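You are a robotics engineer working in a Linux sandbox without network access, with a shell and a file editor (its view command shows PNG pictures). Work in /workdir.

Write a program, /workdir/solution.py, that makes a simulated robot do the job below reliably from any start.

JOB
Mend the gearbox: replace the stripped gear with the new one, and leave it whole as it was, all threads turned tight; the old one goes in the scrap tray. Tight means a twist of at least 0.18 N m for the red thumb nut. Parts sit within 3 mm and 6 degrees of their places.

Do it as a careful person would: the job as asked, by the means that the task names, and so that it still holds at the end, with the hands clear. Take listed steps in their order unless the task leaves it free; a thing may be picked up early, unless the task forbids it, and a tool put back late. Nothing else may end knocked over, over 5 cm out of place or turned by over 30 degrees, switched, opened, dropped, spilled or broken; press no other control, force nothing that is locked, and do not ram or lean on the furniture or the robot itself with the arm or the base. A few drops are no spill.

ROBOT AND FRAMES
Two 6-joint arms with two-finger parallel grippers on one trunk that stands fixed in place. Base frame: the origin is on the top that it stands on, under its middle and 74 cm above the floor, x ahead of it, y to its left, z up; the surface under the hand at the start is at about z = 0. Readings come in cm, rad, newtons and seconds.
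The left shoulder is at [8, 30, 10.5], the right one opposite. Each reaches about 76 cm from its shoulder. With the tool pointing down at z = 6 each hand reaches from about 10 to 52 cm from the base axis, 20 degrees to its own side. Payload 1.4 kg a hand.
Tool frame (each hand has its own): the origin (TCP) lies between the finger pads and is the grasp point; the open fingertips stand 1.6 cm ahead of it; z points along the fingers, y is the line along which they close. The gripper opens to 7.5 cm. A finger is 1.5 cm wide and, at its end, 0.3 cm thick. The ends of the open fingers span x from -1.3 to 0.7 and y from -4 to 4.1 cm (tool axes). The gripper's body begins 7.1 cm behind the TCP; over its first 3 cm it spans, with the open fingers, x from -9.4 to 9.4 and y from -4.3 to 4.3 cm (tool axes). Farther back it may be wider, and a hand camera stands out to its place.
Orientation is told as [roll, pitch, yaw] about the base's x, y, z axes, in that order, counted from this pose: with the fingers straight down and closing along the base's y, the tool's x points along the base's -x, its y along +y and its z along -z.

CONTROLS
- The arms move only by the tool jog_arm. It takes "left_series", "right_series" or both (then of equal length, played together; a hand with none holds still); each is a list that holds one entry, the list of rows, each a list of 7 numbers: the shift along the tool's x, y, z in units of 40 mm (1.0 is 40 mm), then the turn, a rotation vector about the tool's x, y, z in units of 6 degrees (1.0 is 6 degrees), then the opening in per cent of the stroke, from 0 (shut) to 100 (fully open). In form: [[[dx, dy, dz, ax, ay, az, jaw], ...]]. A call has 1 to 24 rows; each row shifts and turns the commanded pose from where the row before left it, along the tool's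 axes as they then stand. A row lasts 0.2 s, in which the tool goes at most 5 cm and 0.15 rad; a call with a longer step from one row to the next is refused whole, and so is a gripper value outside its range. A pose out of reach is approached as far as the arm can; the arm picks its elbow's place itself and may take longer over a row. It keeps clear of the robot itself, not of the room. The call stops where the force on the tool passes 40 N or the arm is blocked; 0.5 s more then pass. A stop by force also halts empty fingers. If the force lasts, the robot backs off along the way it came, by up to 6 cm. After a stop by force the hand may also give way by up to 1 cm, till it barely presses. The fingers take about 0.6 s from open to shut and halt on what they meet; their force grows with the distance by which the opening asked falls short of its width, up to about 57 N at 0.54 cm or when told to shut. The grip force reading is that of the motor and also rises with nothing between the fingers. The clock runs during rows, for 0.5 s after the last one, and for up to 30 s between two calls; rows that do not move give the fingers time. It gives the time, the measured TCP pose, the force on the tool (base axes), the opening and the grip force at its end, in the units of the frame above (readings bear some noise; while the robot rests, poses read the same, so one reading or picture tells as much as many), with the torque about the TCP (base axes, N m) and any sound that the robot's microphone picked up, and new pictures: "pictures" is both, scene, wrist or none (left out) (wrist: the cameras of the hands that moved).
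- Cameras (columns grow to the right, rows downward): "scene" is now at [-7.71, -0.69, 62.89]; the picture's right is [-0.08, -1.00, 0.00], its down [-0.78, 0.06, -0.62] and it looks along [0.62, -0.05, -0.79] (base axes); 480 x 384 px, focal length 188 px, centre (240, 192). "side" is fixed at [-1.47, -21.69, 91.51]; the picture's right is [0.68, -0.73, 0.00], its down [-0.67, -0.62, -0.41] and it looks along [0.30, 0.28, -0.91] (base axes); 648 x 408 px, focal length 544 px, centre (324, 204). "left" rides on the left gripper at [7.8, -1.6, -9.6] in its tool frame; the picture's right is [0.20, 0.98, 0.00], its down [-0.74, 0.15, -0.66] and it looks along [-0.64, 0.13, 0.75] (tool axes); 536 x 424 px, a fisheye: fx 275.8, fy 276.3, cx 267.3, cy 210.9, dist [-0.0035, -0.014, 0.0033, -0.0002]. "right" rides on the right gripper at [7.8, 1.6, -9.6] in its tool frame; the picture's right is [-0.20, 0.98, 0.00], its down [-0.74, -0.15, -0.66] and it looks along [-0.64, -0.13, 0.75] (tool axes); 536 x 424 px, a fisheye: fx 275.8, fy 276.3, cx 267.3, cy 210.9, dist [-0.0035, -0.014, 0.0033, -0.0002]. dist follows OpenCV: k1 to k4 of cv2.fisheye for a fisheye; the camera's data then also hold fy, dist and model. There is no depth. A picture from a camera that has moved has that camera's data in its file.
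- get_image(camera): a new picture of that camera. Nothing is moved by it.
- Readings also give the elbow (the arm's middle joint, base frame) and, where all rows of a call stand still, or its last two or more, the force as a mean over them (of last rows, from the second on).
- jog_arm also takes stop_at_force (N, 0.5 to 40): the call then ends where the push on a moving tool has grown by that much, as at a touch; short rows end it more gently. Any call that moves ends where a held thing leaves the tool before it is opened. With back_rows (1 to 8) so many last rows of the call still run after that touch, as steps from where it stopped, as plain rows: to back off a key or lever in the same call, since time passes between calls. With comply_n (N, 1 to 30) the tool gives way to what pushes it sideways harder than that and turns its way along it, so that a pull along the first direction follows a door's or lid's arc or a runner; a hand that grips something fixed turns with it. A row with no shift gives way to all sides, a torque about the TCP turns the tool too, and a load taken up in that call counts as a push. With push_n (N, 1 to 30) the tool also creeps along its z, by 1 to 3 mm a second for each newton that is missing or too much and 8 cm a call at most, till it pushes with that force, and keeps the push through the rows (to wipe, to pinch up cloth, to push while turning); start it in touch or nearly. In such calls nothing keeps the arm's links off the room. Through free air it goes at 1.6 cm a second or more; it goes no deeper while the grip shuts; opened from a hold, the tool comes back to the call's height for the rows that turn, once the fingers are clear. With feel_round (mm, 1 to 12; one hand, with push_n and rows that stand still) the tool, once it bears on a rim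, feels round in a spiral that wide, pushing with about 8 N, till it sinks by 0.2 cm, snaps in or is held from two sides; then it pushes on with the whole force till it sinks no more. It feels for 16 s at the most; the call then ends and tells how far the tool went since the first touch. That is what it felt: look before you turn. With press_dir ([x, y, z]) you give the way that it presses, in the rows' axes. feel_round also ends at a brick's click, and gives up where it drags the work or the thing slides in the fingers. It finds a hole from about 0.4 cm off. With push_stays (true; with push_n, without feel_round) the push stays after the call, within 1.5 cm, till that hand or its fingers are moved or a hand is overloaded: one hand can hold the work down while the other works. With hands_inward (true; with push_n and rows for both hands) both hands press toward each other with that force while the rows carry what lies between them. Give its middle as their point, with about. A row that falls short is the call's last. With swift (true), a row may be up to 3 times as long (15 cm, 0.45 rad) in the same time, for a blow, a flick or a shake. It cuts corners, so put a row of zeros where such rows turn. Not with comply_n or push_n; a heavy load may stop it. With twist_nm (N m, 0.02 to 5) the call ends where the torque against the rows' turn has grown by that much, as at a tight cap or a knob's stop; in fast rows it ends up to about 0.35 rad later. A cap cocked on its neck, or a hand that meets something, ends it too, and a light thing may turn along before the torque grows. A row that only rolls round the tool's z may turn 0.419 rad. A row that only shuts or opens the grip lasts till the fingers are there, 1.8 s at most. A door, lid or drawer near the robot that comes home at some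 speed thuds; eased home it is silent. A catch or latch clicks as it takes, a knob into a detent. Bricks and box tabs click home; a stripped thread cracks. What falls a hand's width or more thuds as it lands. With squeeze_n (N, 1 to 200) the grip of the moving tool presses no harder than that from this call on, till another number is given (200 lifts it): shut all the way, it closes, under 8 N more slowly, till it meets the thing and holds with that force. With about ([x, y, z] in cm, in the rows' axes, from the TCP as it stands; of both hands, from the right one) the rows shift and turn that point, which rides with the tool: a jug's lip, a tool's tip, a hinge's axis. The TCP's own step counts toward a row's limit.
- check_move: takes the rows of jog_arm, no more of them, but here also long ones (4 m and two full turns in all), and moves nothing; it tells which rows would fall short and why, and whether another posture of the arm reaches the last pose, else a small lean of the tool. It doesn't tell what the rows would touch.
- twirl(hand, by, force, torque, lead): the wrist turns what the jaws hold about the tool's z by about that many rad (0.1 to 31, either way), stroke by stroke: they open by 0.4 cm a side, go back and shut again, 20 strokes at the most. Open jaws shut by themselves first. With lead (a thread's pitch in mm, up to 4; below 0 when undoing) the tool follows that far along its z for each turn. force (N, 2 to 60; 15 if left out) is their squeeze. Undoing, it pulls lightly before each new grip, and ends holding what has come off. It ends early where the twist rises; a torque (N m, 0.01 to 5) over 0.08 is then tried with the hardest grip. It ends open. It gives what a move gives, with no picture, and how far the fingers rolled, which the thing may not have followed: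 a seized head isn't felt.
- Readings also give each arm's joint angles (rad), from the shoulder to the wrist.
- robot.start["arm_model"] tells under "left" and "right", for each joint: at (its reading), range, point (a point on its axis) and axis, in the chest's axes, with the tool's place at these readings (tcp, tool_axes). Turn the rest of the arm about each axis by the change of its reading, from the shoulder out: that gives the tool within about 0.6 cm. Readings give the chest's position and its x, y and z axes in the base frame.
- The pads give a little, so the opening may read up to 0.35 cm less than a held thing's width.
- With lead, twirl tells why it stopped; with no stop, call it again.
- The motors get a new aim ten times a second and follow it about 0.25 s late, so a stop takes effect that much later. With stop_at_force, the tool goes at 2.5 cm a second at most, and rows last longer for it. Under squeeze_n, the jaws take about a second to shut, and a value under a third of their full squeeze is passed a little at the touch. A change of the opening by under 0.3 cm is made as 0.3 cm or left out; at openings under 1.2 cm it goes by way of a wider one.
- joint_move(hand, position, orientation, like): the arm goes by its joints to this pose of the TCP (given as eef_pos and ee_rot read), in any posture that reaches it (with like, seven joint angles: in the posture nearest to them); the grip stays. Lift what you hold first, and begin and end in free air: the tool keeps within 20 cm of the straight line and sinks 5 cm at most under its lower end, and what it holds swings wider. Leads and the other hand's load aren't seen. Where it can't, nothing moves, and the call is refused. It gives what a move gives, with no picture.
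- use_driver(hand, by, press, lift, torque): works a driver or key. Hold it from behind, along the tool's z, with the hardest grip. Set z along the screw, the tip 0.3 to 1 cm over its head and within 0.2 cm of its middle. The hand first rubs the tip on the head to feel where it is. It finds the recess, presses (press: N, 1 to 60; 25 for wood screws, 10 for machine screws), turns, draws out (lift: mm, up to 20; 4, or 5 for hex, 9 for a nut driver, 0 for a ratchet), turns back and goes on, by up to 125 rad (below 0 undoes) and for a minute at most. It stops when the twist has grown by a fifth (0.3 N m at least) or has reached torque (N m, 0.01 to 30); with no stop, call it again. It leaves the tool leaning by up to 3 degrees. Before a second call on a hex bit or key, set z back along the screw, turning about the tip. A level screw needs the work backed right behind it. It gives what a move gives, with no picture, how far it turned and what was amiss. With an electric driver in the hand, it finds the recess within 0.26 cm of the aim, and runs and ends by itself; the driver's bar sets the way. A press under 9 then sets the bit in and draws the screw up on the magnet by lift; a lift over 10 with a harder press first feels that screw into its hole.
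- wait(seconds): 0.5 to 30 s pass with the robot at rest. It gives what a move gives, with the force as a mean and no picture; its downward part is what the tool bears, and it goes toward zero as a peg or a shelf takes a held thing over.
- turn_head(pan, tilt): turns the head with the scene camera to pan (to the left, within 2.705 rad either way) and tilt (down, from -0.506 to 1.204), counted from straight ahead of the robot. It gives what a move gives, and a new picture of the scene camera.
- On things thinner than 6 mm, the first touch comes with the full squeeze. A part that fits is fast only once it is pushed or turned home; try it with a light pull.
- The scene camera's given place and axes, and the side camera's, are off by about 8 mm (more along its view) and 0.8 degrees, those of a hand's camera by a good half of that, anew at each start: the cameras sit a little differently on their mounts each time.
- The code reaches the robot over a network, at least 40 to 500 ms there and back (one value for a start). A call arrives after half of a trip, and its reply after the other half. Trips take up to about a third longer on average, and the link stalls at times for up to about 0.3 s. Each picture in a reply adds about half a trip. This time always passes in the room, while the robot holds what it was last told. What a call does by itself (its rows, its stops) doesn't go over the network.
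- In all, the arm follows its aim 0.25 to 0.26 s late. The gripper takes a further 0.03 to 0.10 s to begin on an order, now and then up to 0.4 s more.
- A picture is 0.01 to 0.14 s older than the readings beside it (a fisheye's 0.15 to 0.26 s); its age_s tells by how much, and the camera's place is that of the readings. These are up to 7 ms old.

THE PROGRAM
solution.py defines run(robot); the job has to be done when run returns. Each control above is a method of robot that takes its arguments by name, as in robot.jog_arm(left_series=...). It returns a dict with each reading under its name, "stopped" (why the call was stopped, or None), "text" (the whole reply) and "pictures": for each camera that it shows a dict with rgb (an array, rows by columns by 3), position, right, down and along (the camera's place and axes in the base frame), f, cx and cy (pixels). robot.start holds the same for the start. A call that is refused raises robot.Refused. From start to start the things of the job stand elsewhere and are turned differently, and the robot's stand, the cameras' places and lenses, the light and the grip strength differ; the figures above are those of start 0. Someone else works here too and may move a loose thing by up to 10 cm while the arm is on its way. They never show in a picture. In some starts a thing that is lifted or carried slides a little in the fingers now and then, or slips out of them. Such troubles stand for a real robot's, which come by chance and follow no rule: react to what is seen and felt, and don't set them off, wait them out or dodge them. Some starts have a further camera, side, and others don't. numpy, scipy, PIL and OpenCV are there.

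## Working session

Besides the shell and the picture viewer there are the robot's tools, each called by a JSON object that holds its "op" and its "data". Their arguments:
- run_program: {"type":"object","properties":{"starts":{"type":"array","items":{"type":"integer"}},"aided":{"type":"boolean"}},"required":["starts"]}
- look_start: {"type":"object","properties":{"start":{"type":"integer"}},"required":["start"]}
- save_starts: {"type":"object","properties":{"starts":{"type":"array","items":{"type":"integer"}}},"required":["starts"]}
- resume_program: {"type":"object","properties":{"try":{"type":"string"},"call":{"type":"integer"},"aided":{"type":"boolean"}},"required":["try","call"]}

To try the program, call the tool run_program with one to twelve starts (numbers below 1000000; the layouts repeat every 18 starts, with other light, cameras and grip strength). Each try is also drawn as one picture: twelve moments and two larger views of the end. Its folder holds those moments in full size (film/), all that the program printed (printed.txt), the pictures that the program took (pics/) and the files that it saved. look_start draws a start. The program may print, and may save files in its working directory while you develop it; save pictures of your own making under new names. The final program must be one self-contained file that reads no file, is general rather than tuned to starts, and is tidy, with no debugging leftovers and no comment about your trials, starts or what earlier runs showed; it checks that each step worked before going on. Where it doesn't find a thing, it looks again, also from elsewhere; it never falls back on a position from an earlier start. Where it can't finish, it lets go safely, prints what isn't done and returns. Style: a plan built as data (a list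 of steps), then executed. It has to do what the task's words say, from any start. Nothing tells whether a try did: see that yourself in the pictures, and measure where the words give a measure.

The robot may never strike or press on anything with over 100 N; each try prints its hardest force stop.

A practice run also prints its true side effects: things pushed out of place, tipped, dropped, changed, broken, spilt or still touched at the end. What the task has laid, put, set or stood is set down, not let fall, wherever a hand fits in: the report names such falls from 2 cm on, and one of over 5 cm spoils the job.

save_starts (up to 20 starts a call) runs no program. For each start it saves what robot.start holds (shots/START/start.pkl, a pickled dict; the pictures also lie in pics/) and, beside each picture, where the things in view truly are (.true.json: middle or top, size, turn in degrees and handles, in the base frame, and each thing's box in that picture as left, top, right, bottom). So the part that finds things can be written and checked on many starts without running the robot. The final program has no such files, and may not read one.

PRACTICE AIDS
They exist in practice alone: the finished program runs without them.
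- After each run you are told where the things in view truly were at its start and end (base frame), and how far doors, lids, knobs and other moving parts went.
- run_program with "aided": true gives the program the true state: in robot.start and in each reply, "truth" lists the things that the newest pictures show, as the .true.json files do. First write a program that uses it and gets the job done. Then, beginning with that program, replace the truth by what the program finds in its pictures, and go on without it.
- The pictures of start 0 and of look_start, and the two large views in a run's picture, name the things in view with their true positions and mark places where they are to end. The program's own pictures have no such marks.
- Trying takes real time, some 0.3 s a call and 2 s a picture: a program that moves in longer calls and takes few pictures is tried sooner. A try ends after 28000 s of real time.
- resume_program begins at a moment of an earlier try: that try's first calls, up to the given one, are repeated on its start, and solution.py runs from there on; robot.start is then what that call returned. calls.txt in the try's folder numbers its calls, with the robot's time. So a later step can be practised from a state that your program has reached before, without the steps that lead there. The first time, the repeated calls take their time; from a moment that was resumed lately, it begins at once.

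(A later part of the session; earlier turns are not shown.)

View /workdir/dev/v.png

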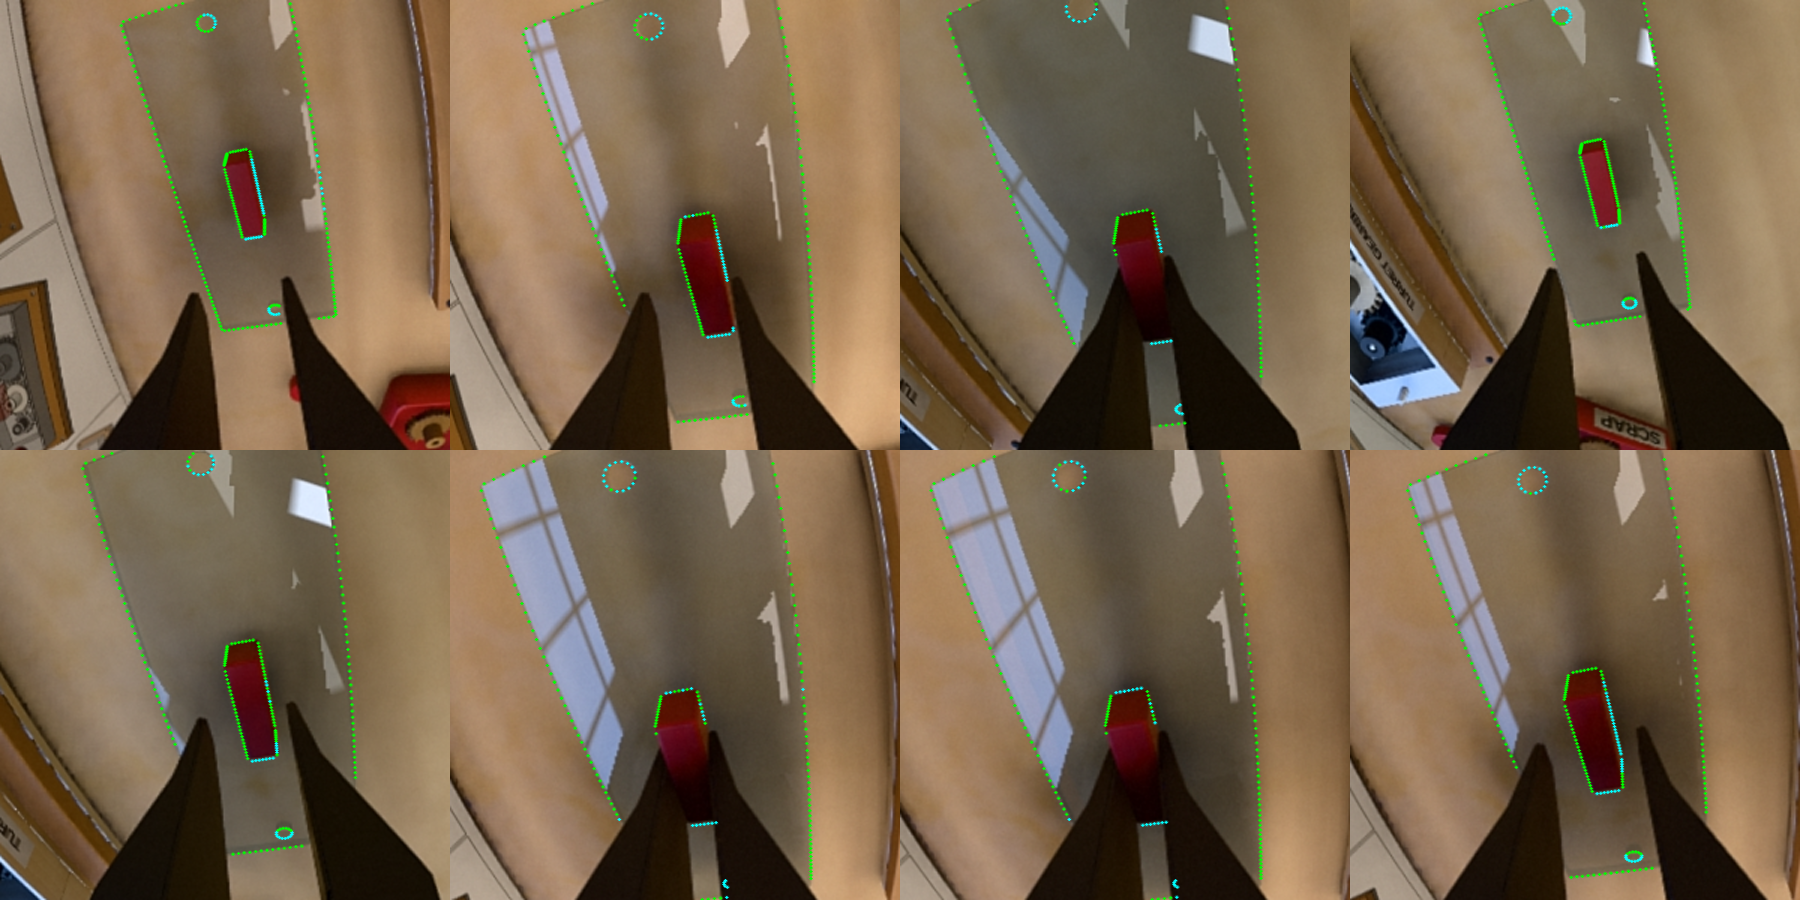

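```bash
cd /workdir; wc -l src/*.py
```

```text
  164 src/a_geo.py
  196 src/b_cam.py
   85 src/c_things.py
  311 src/d_hand.py
   63 src/dbg.py
  183 src/e_find.py
  181 src/f_job.py
  448 src/g_steps.py
    9 src/mk.py
   34 src/x1.py
   63 src/x2.py
   76 src/x3.py
   37 src/x4.py
    5 src/xm.py
   61 src/z_main.py
 1916 total
```

```bash
cd /workdir; cat src/a_geo.py src/b_cam.py src/c_things.py
```

```text
"""Replace the stripped gear of the gearbox with the new one.

Lengths are in cm and angles in rad. Poses are 4 x 4 matrices.
"""
import re
from collections import namedtuple
from contextlib import suppress

import cv2
import numpy as np
from scipy import ndimage
from scipy.optimize import least_squares
from scipy.spatial.transform import Rotation
import pickle  #D


class Trouble(Exception):
    """A step did not do what it should."""


# ---------------------------------------------------------------- geometry

FINGERS_DOWN = np.diag([-1.0, 1.0, -1.0, 1.0])


def pose(position=(0, 0, 0), turn=(0, 0, 0)):
    """The pose at a position, turned by a rotation vector."""
    matrix = np.eye(4)
    matrix[:3, :3] = Rotation.from_rotvec(turn).as_matrix()
    matrix[:3, 3] = position
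    return matrix


def from_axes(axes, position):
    matrix = pose(position)
    matrix[:3, :3] = Rotation.from_matrix(np.transpose(axes)).as_matrix()
    return matrix


def from_vector(vector):
    return pose(vector[:3], vector[3:])


def to_vector(matrix):
    return np.r_[matrix[:3, 3], Rotation.from_matrix(matrix[:3, :3]).as_rotvec()]


def inverse(matrix):
    result = np.eye(4)
    result[:3, :3] = matrix[:3, :3].T
    result[:3, 3] = -matrix[:3, :3].T @ matrix[:3, 3]
    return result


def apply(matrix, points):
    return np.asarray(points) @ matrix[:3, :3].T + matrix[:3, 3]


def upright(x, y, z, yaw=0.0):
    return pose((x, y, z), (0, 0, yaw))


def pointing_down(x, y, z, yaw):
    return upright(x, y, z, yaw) @ FINGERS_DOWN


def raised(matrix, height):
    return pose((0, 0, height)) @ matrix


def yaw_of(matrix):
    """The turn about the vertical of an upright thing or of a tool that points down."""
    return np.arctan2(-matrix[0, 1], matrix[1, 1])


def tilt_of(matrix):
    return np.arccos(np.clip(matrix[2, 2], -1, 1))


def levelled(matrix):
    return upright(*matrix[:3, 3], yaw_of(matrix))


def apart(first, second):
    """How far two poses are from each other, seen from above."""
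    return length(first[:2, 3] - second[:2, 3])


def wrap(angle, period=2 * np.pi):
    return (angle + period / 2) % period - period / 2


def length(vector):
    return np.linalg.norm(vector, axis=-1)


def unit(vector):
    return vector / np.maximum(length(vector), 1e-9)[..., None]


class Chain:
    """Forward and inverse kinematics of one arm."""

    JOINTS = [0, 1, 3, 4, 5, 6]

    def __init__(self, start, side):
        model = start["arm_model"][side]
        chest = np.array(start["chest position"])
        self.at = np.array(model["at"])[self.JOINTS]
        self.limits = np.array(model["range"])[self.JOINTS]
        self.points = np.array(model["point"])[self.JOINTS] + chest
        self.axes = unit(np.array(model["axis"])[self.JOINTS])
        self.home = from_axes(model["tool_axes"], np.array(model["tcp"]) + chest)
        self.foot = self.points[0, :2]
        self.mirror = np.sign(self.axes[0, 2])
        self.cross = np.array([np.cross(np.eye(3), axis) for axis in self.axes])

    def jacobian(self, joints):
        """The tool's pose, and how it shifts and turns with each joint."""
        matrix = np.eye(4)
        points, axes = np.zeros((2, 6, 3))
        for i, angle in enumerate(joints - self.at):
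            points[i] = matrix[:3, :3] @ self.points[i] + matrix[:3, 3]
            axes[i] = matrix[:3, :3] @ self.axes[i]
            step, cross = np.eye(4), self.cross[i]
            step[:3, :3] += np.sin(angle) * cross + (1 - np.cos(angle)) * cross @ cross
            step[:3, 3] = self.points[i] - step[:3, :3] @ self.points[i]
            matrix = matrix @ step
        matrix = matrix @ self.home
        return matrix, np.vstack([np.cross(axes, matrix[:3, 3] - points).T, axes.T])

    def forward(self, joints):
        return self.jacobian(joints)[0]

    def polar(self, matrix):
        """Distance, bearing and height of a pose from the arm's foot."""
        x, y = matrix[:2, 3] - self.foot
        return np.array([np.hypot(x, y), np.arctan2(y, x), matrix[2, 3]])

    def position(self, distance, bearing, height):
        return np.r_[self.foot + distance * np.array([np.cos(bearing), np.sin(bearing)]), height]

    def backward(self, goal):
        """The joint angles that give the goal pose with the elbow up, or None."""
        bearing = self.polar(goal)[1]
        joints = np.array([self.mirror * bearing, 0.3, 1.7, 1.2, np.pi / 2, self.mirror * wrap(bearing - yaw_of(goal))])
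        weight = np.array([1, 1, 1, 20, 20, 20.0])
        for _ in range(30):
            matrix, jacobian = self.jacobian(joints)
            turn = Rotation.from_matrix(goal[:3, :3] @ matrix[:3, :3].T).as_rotvec()
            error = weight * np.r_[goal[:3, 3] - matrix[:3, 3], turn]
            if np.abs(error).max() < 1e-5:
                return joints
            jacobian *= weight[:, None]
            step = np.linalg.solve(jacobian.T @ jacobian + 1e-3 * np.eye(6), jacobian.T @ error)
            joints += step * min(1, 0.5 / np.abs(step).max())
        return None

    def margin(self, joints):
        """How far the joints stay from their limits; below zero if out of reach."""
        if joints is None:
            return -1.0
        return min((joints - self.limits[:, 0]).min(), (self.limits[:, 1] - joints).min())


# ------------------------------------------------------------------ cameras

class Picture:
    """One picture with the model of its lens."""

    def __init__(self, data):
        self.rgb = data["rgb"]
        self.focal = np.array([data["f"], data.get("fy", data["f"])])
        self.centre = np.array([data["cx"], data["cy"]])
        self.fisheye = data["dist"] if data.get("model") == "fisheye" else None
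        self.pose = from_axes([data["right"], data["down"], data["along"]], data["position"])
        self.smooth = cv2.GaussianBlur(self.rgb.astype(np.float32), (0, 0), 0.6)
        self.free = np.zeros(self.rgb.shape[:2], np.uint8)
        self.free[2:-2, 2:-2] = 1

    def stretch(self, angle):
        return np.polyval([*self.fisheye[::-1], 1], angle ** 2)

    def project(self, points):
        """Pixels of points given in the camera's frame."""
        points = np.asarray(points, float)
        if self.fisheye is None:
            return points[..., :2] / np.maximum(points[..., 2:], 1e-3) * self.focal + self.centre
        angle = np.arctan2(length(points[..., :2]), points[..., 2])
        return unit(points[..., :2]) * (angle * self.stretch(angle))[..., None] * self.focal + self.centre

    def pixels(self, points):
        """Pixels of points given in the base frame."""
        return self.project(apply(inverse(self.pose), points))

    def colours(self, pixels):
        x, y = np.float32(pixels[..., 0]), np.float32(pixels[..., 1])
        return cv2.remap(self.smooth, x, y, cv2.INTER_CUBIC, borderMode=cv2.BORDER_REPLICATE)

    def shows(self, pixels):
        x, y = np.float32(pixels[..., 0]), np.float32(pixels[..., 1])
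        return cv2.remap(self.free, x, y, cv2.INTER_NEAREST, borderValue=0) > 0


# ------------------------------------------------------------- edge fitting
# An edge model is an array with one row for each point of an edge: the point,
# the edge's direction, the side that is brighter, and the mix of red, green
# and blue in which it is brighter.

RED, GREEN, BLUE = np.eye(3)
NOT_RED = GREEN - 0.4 * RED
WARM = RED - 0.6 * BLUE


def straight_edge(start, end, bright_side, mix, count, span=(0.02, 0.98)):
    start, end = np.array(start, float), np.array(end, float)
    points = start + np.linspace(*span, count)[:, None] * (end - start)
    return np.c_[points, np.tile(np.r_[unit(end - start), bright_side, mix], (count, 1))]


def round_edge(centre, radius, sign, mix, count):
    """A level circle that is brighter outside (sign 1) or inside (sign -1)."""
    angle = np.arange(count) * 2 * np.pi / count
    out = np.c_[np.cos(angle), np.sin(angle), 0 * angle]
    return np.c_[centre + radius * out, np.cross([0, 0, 1], out), sign * out, np.tile(mix, (count, 1))]


def cylinder_outline(eye, radius, bottom, top, sign, mix, count):
    """The outline of an upright cylinder seen from above."""
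    edges = []
    for z, near in ((bottom, True), (top, False)):
        circle = round_edge([0, 0, z], radius, sign, mix, count)
        edges.append(circle[(circle[:, :2] @ eye[:2] > radius ** 2) == near])
    if length(eye[:2]) > 2 * radius:
        for way in (1, -1):
            angle = np.arctan2(eye[1], eye[0]) + way * np.arccos(radius / length(eye[:2]))
            out = np.array([np.cos(angle), np.sin(angle), 0])
            edges.append(straight_edge(radius * out + [0, 0, bottom], radius * out + [0, 0, top],
                                       sign * out, mix, 5, (0.15, 0.85)))
    return np.vstack(edges)


def box_outline(eye, low, high, mix, spacing=0.15):
    """The outline of a box that is darker than what lies behind it."""
    corners = np.array([low, high], float)
    edges = []
    for a, b, along in ((0, 1, 2), (1, 2, 0), (2, 0, 1)):
        for i, j in np.ndindex(2, 2):
            outward = np.zeros(3)
            outward[[a, b]] = 2 * i - 1, 2 * j - 1
            ends = corners.copy()
            ends[:, a], ends[:, b] = corners[i, a], corners[j, b]
            facing = (eye - ends[0]) * outward > 0
            if facing[a] != facing[b]:
                outward[a if facing[a] else b] = 0
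                size = corners[1, along] - corners[0, along]
                span = (0.15 / size, 1 - 0.15 / size)
                side = outward - np.dot(outward, unit(eye - ends[0])) * unit(eye - ends[0])
                edges.append(straight_edge(*ends, side, mix, int(size / spacing), span))
    return np.vstack(edges)


def rectangle_edge(half_x, half_y, z, sign, mix, spacing=0.35):
    """A level rectangle that is brighter outside (sign 1) or inside (sign -1)."""
    edges = []
    for s in (1, -1):
        edges.append(straight_edge([-half_x, s * half_y, z], [half_x, s * half_y, z],
                                   [0, s * sign, 0], mix, int(2 * half_x / spacing)))
        edges.append(straight_edge([s * half_x, -half_y, z], [s * half_x, half_y, z],
                                   [s * sign, 0, 0], mix, int(2 * half_y / spacing)))
    return np.vstack(edges)


def find_edges(picture, seen_as, edges, reach):
    """Seek each edge point across its edge: pixels, normals, weights, and which are in view."""
    def project(points):
        return picture.project(apply(seen_as, points))

    pixels = project(edges[:, :3])
    along = unit(project(edges[:, :3] + 0.01 * edges[:, 3:6]) - pixels)
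    across = along[:, ::-1] * [-1, 1]
    bright = project(edges[:, :3] + 0.01 * edges[:, 6:9]) - pixels
    across *= np.where((across * bright).sum(1) < 0, -1, 1)[:, None]
    steps = np.arange(-reach - 1, reach + 1.01, 0.5)
    line = pixels[:, None] + steps[None, :, None] * across[:, None]
    colours = np.mean([picture.colours(line + k * along[:, None]) for k in (-1, 0, 1)], 0)
    profile = (colours * edges[:, None, 9:12]).sum(2)
    slope = profile[:, 2:] - profile[:, :-2]
    before, middle, after = slope[:, :-2], slope[:, 1:-1], slope[:, 2:]
    steps, shown = steps[2:-2], picture.shows(line)[:, 2:-2]
    peak = (middle >= before) & (middle > after) & shown
    score = np.where(peak, np.sqrt(np.maximum(middle, 0)) * np.exp(-0.5 * (steps / reach) ** 2), 0)
    best = np.arange(len(edges)), score.argmax(1)
    a, b, c = before[best], middle[best], after[best]
    shift = steps[best[1]] + 0.25 * (a - c) / np.minimum(a - 2 * b + c, -1e-6)
    in_view = shown[:, len(steps) // 2]
    found = (score[best] > 0) & (b > 4) & in_view
    return pixels + shift[:, None] * across, across, np.where(found, np.minimum(b / 15, 1), 0), in_view


class Fit:
    """The pose of an edge model fitted to a picture.

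    The model is a function from the camera's place, in the thing's frame, to the edges
    that show from there. Spread says how far the thing may be from the guess, along and
    about its own axes. Count is the number of edge points that were met, and share their
    part of those in view, lengthwise or crosswise, whichever is less.
    """

    def __init__(self, picture, guess, model, spread, reaches):
        start = inverse(picture.pose) @ guess
        change, prior = np.zeros(6), np.asarray(spread, float) ** -2
        self.pose, self.count, self.share, self.cost = guess, 0, 0.0, 1.0
        for reach in reaches:
            seen_as = start @ from_vector(change)
            edges = model(inverse(seen_as)[:3, 3])
            if len(edges) == 0:
                return
            pixels, across, weight, in_view = find_edges(picture, seen_as, edges, reach)

            def misses(vector):
                points = apply(start @ from_vector(vector), edges[:, :3])
                return ((picture.project(points) - pixels) * across).sum(1)

            change, miss = robust_steps(misses, change, weight, max(0.6, reach / 2.5), prior)
        self.pose = guess @ from_vector(change)
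        miss = np.where(weight > 0, np.abs(miss), np.inf)
        lengthwise = np.abs(edges[:, 3]) > 0.7
        groups = [in_view & lengthwise, in_view & ~lengthwise]
        self.count = int((miss < 1).sum())
        self.share = min([(miss[group] < 1).mean() for group in groups if group.sum() > 8], default=0.0)
        self.cost = np.minimum(miss[in_view] ** 2, 1).mean() if in_view.any() else 1.0
        self.dbg = edges, pixels, weight, miss, in_view  #D


def robust_steps(misses, vector, weight, scale, prior):
    """A few Gauss-Newton steps that discount misses beyond the scale."""
    for _ in range(4):
        miss = misses(vector)
        jacobian = np.transpose([(misses(vector + step) - miss) / 1e-4 for step in 1e-4 * np.eye(6)])
        trust = weight / (1 + (miss / scale) ** 2) ** 2 / scale ** 2
        normal = jacobian.T @ (jacobian * trust[:, None]) + np.diag(prior)
        vector = vector - np.linalg.solve(normal, jacobian.T @ (trust * miss) + prior * vector)
    return vector, misses(vector)


def behind_box(points, eye, low, high):
    rays = np.where(np.abs(eye - points) < 1e-9, 1e-9, eye - points)
    a, b = (np.array(low) - points) / rays, (np.array(high) - points) / rays
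    return np.maximum(np.minimum(a, b).max(1), 0) < np.minimum(np.maximum(a, b).min(1), 1)


def behind_cylinder(points, eye, centre, radius, bottom, top):
    rays = eye - points
    ends = np.clip((np.array([[bottom], [top]]) - points[:, 2]) / rays[:, 2], 0, 1)
    first, last = ends.min(0), ends.max(0)
    nearest = ((np.array(centre) - points[:, :2]) * rays[:, :2]).sum(1) / np.maximum(length(rays[:, :2]) ** 2, 1e-9)
    nearest = np.clip(nearest, first, last)[:, None]
    return (last > first) & (length(points[:, :2] + nearest * rays[:, :2] - centre) < radius)


# --------------------------------------------------------------- the things
# The gearbox's frame lies on the table under its middle, x towards the large gear.

CASE_HALF = (9.6, 3.7)
CASE_TOP = 5.2
WELL_HALF = (7.31, 3.41)
WELL_FLOOR = 2.72
PLATE_TOP = 2.28
STUD_X = 8.4
STUD_TOP = 6.4
COVER_TOP = 5.7
SHAFT_X = -1.16
GEARS = ((-4.8, 1.6), (SHAFT_X, 2.4), (3.68, 2.8))  # x and outer radius
PLATE, HOLE_RADIUS = 0.4, 0.4
HANDLE_HALF, HANDLE_BOTTOM, HANDLE_TOP = (1.97, 0.54), 0.39, 2.23
GEAR_ROOT, GEAR_DISC, GEAR_HEIGHT = 1.92, 0.81, 2.37
NUT_RADIUS, NUT_NECK, NUT_HEIGHT = 1.267, 0.455, 1.395

CASE_EDGES = np.vstack(
    [rectangle_edge(*CASE_HALF, CASE_TOP, -1, BLUE), rectangle_edge(*WELL_HALF, CASE_TOP, 1, BLUE),
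     rectangle_edge(*WELL_HALF, WELL_FLOOR, -1, BLUE)]
    + [round_edge([x, y, PLATE_TOP], 0.25, 1, RED, 10) for x in (10.2, -10.2) for y in (4.8, -4.8)])


def case_model(nuts, covered):
    """The gearbox with nuts on the given ends, with or without its cover."""
    def model(eye):
        points, sides = CASE_EDGES[:, :3], CASE_EDGES[:, 6:9]
        floor, plate = points[:, 2] == WELL_FLOOR, points[:, 2] == PLATE_TOP
        rim = ~floor & ~plate & (np.abs(points[:, :2]) < np.add(WELL_HALF, 0.1)).all(1)
        through = points + (eye - points) * ((CASE_TOP - points[:, 2]) / (eye[2] - points[:, 2]))[:, None]
        hidden = floor & (np.abs(through[:, :2]) > np.subtract(WELL_HALF, 0.15)).any(1)
        outline = np.add(CASE_HALF, 0.15)
        hidden |= plate & behind_box(points, eye, [*-outline, PLATE_TOP + 0.05], [*outline, COVER_TOP])
        hidden |= rim & ((unit(eye - points) * sides).sum(1) > -0.06)
        for x, radius in GEARS:
            hidden |= behind_cylinder(points, eye, (x, 0), radius + 0.1, 2.8, 3.6)
            hidden |= behind_cylinder(points, eye, (x, 0), 0.95, 2.8, 5.1)
        for end in (1, -1):
            shape = (1.45, 5.6, 7.2) if end in nuts else (0.4, 5.3, STUD_TOP)
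            hidden |= behind_cylinder(points, eye, (end * STUD_X, 0), *shape)
        if covered:
            hidden |= behind_box(points, eye, [-2.15, -0.75, 5.6], [2.15, 0.75, 7.6])
        return CASE_EDGES[~hidden]
    return model


def nut_model(eye):
    """A thumb nut; its frame lies in the middle of its lower face."""
    return np.vstack([cylinder_outline(eye, NUT_RADIUS, NUT_NECK, NUT_HEIGHT, 1, GREEN, 64),
                      round_edge([0, 0, NUT_HEIGHT], 0.325, 1, RED, 20)])


def handle_model(eye):
    """The red handle of the clear cover; the frame lies in the middle of the cover's lower face."""
    return box_outline(eye, [-HANDLE_HALF[0], -HANDLE_HALF[1], HANDLE_BOTTOM], [*HANDLE_HALF, HANDLE_TOP], NOT_RED)


def cover_model(eye):
    """The cover as it shows against the table."""
    holes = [round_edge([x, 0, PLATE], HOLE_RADIUS, -1, WARM, 16) for x in (STUD_X, -STUD_X)]
    plate = box_outline(eye, [-CASE_HALF[0], -CASE_HALF[1], 0], [*CASE_HALF, PLATE], WARM, 0.3)
    return np.vstack([handle_model(eye), plate, *holes])


def gear_model(eye):
    """The disc and bore of the middle gear; its frame lies in the middle of its lower face."""
    disc = round_edge([0, 0, GEAR_DISC], GEAR_ROOT, -1, RED, 88)
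    hidden = behind_cylinder(disc[:, :3], eye, (0, 0), 0.9, GEAR_DISC, GEAR_HEIGHT + 0.05)
    return np.vstack([disc[~hidden], round_edge([0, 0, GEAR_HEIGHT], 0.335, 1, RED, 24)])


def tooth_phase(picture, gear, teeth, radius, z, mix):
    """The angle of a tooth in the gear's frame, and how clearly the teeth show (0 to 1)."""
    ring = round_edge([0, 0, z], radius, 1, mix, 12 * teeth)[:, :3]
    pixels = picture.pixels(apply(gear, ring))[None]
    values = picture.colours(pixels)[0] @ mix
    values -= ndimage.uniform_filter1d(values, 12, mode="wrap")
    eye = apply(inverse(gear), picture.pose[:3, 3])
    use = ndimage.minimum_filter1d(picture.shows(pixels)[0], 12, mode="wrap")
    use &= ~behind_cylinder(ring, eye, (0, 0), 0.9, GEAR_DISC, GEAR_HEIGHT)
    wave = (values * np.exp(1j * teeth * np.arctan2(ring[:, 1], ring[:, 0])))[use].sum()
    return np.angle(wave) / teeth, np.abs(wave) / max(np.abs(values[use]).sum(), 1e-9)
```

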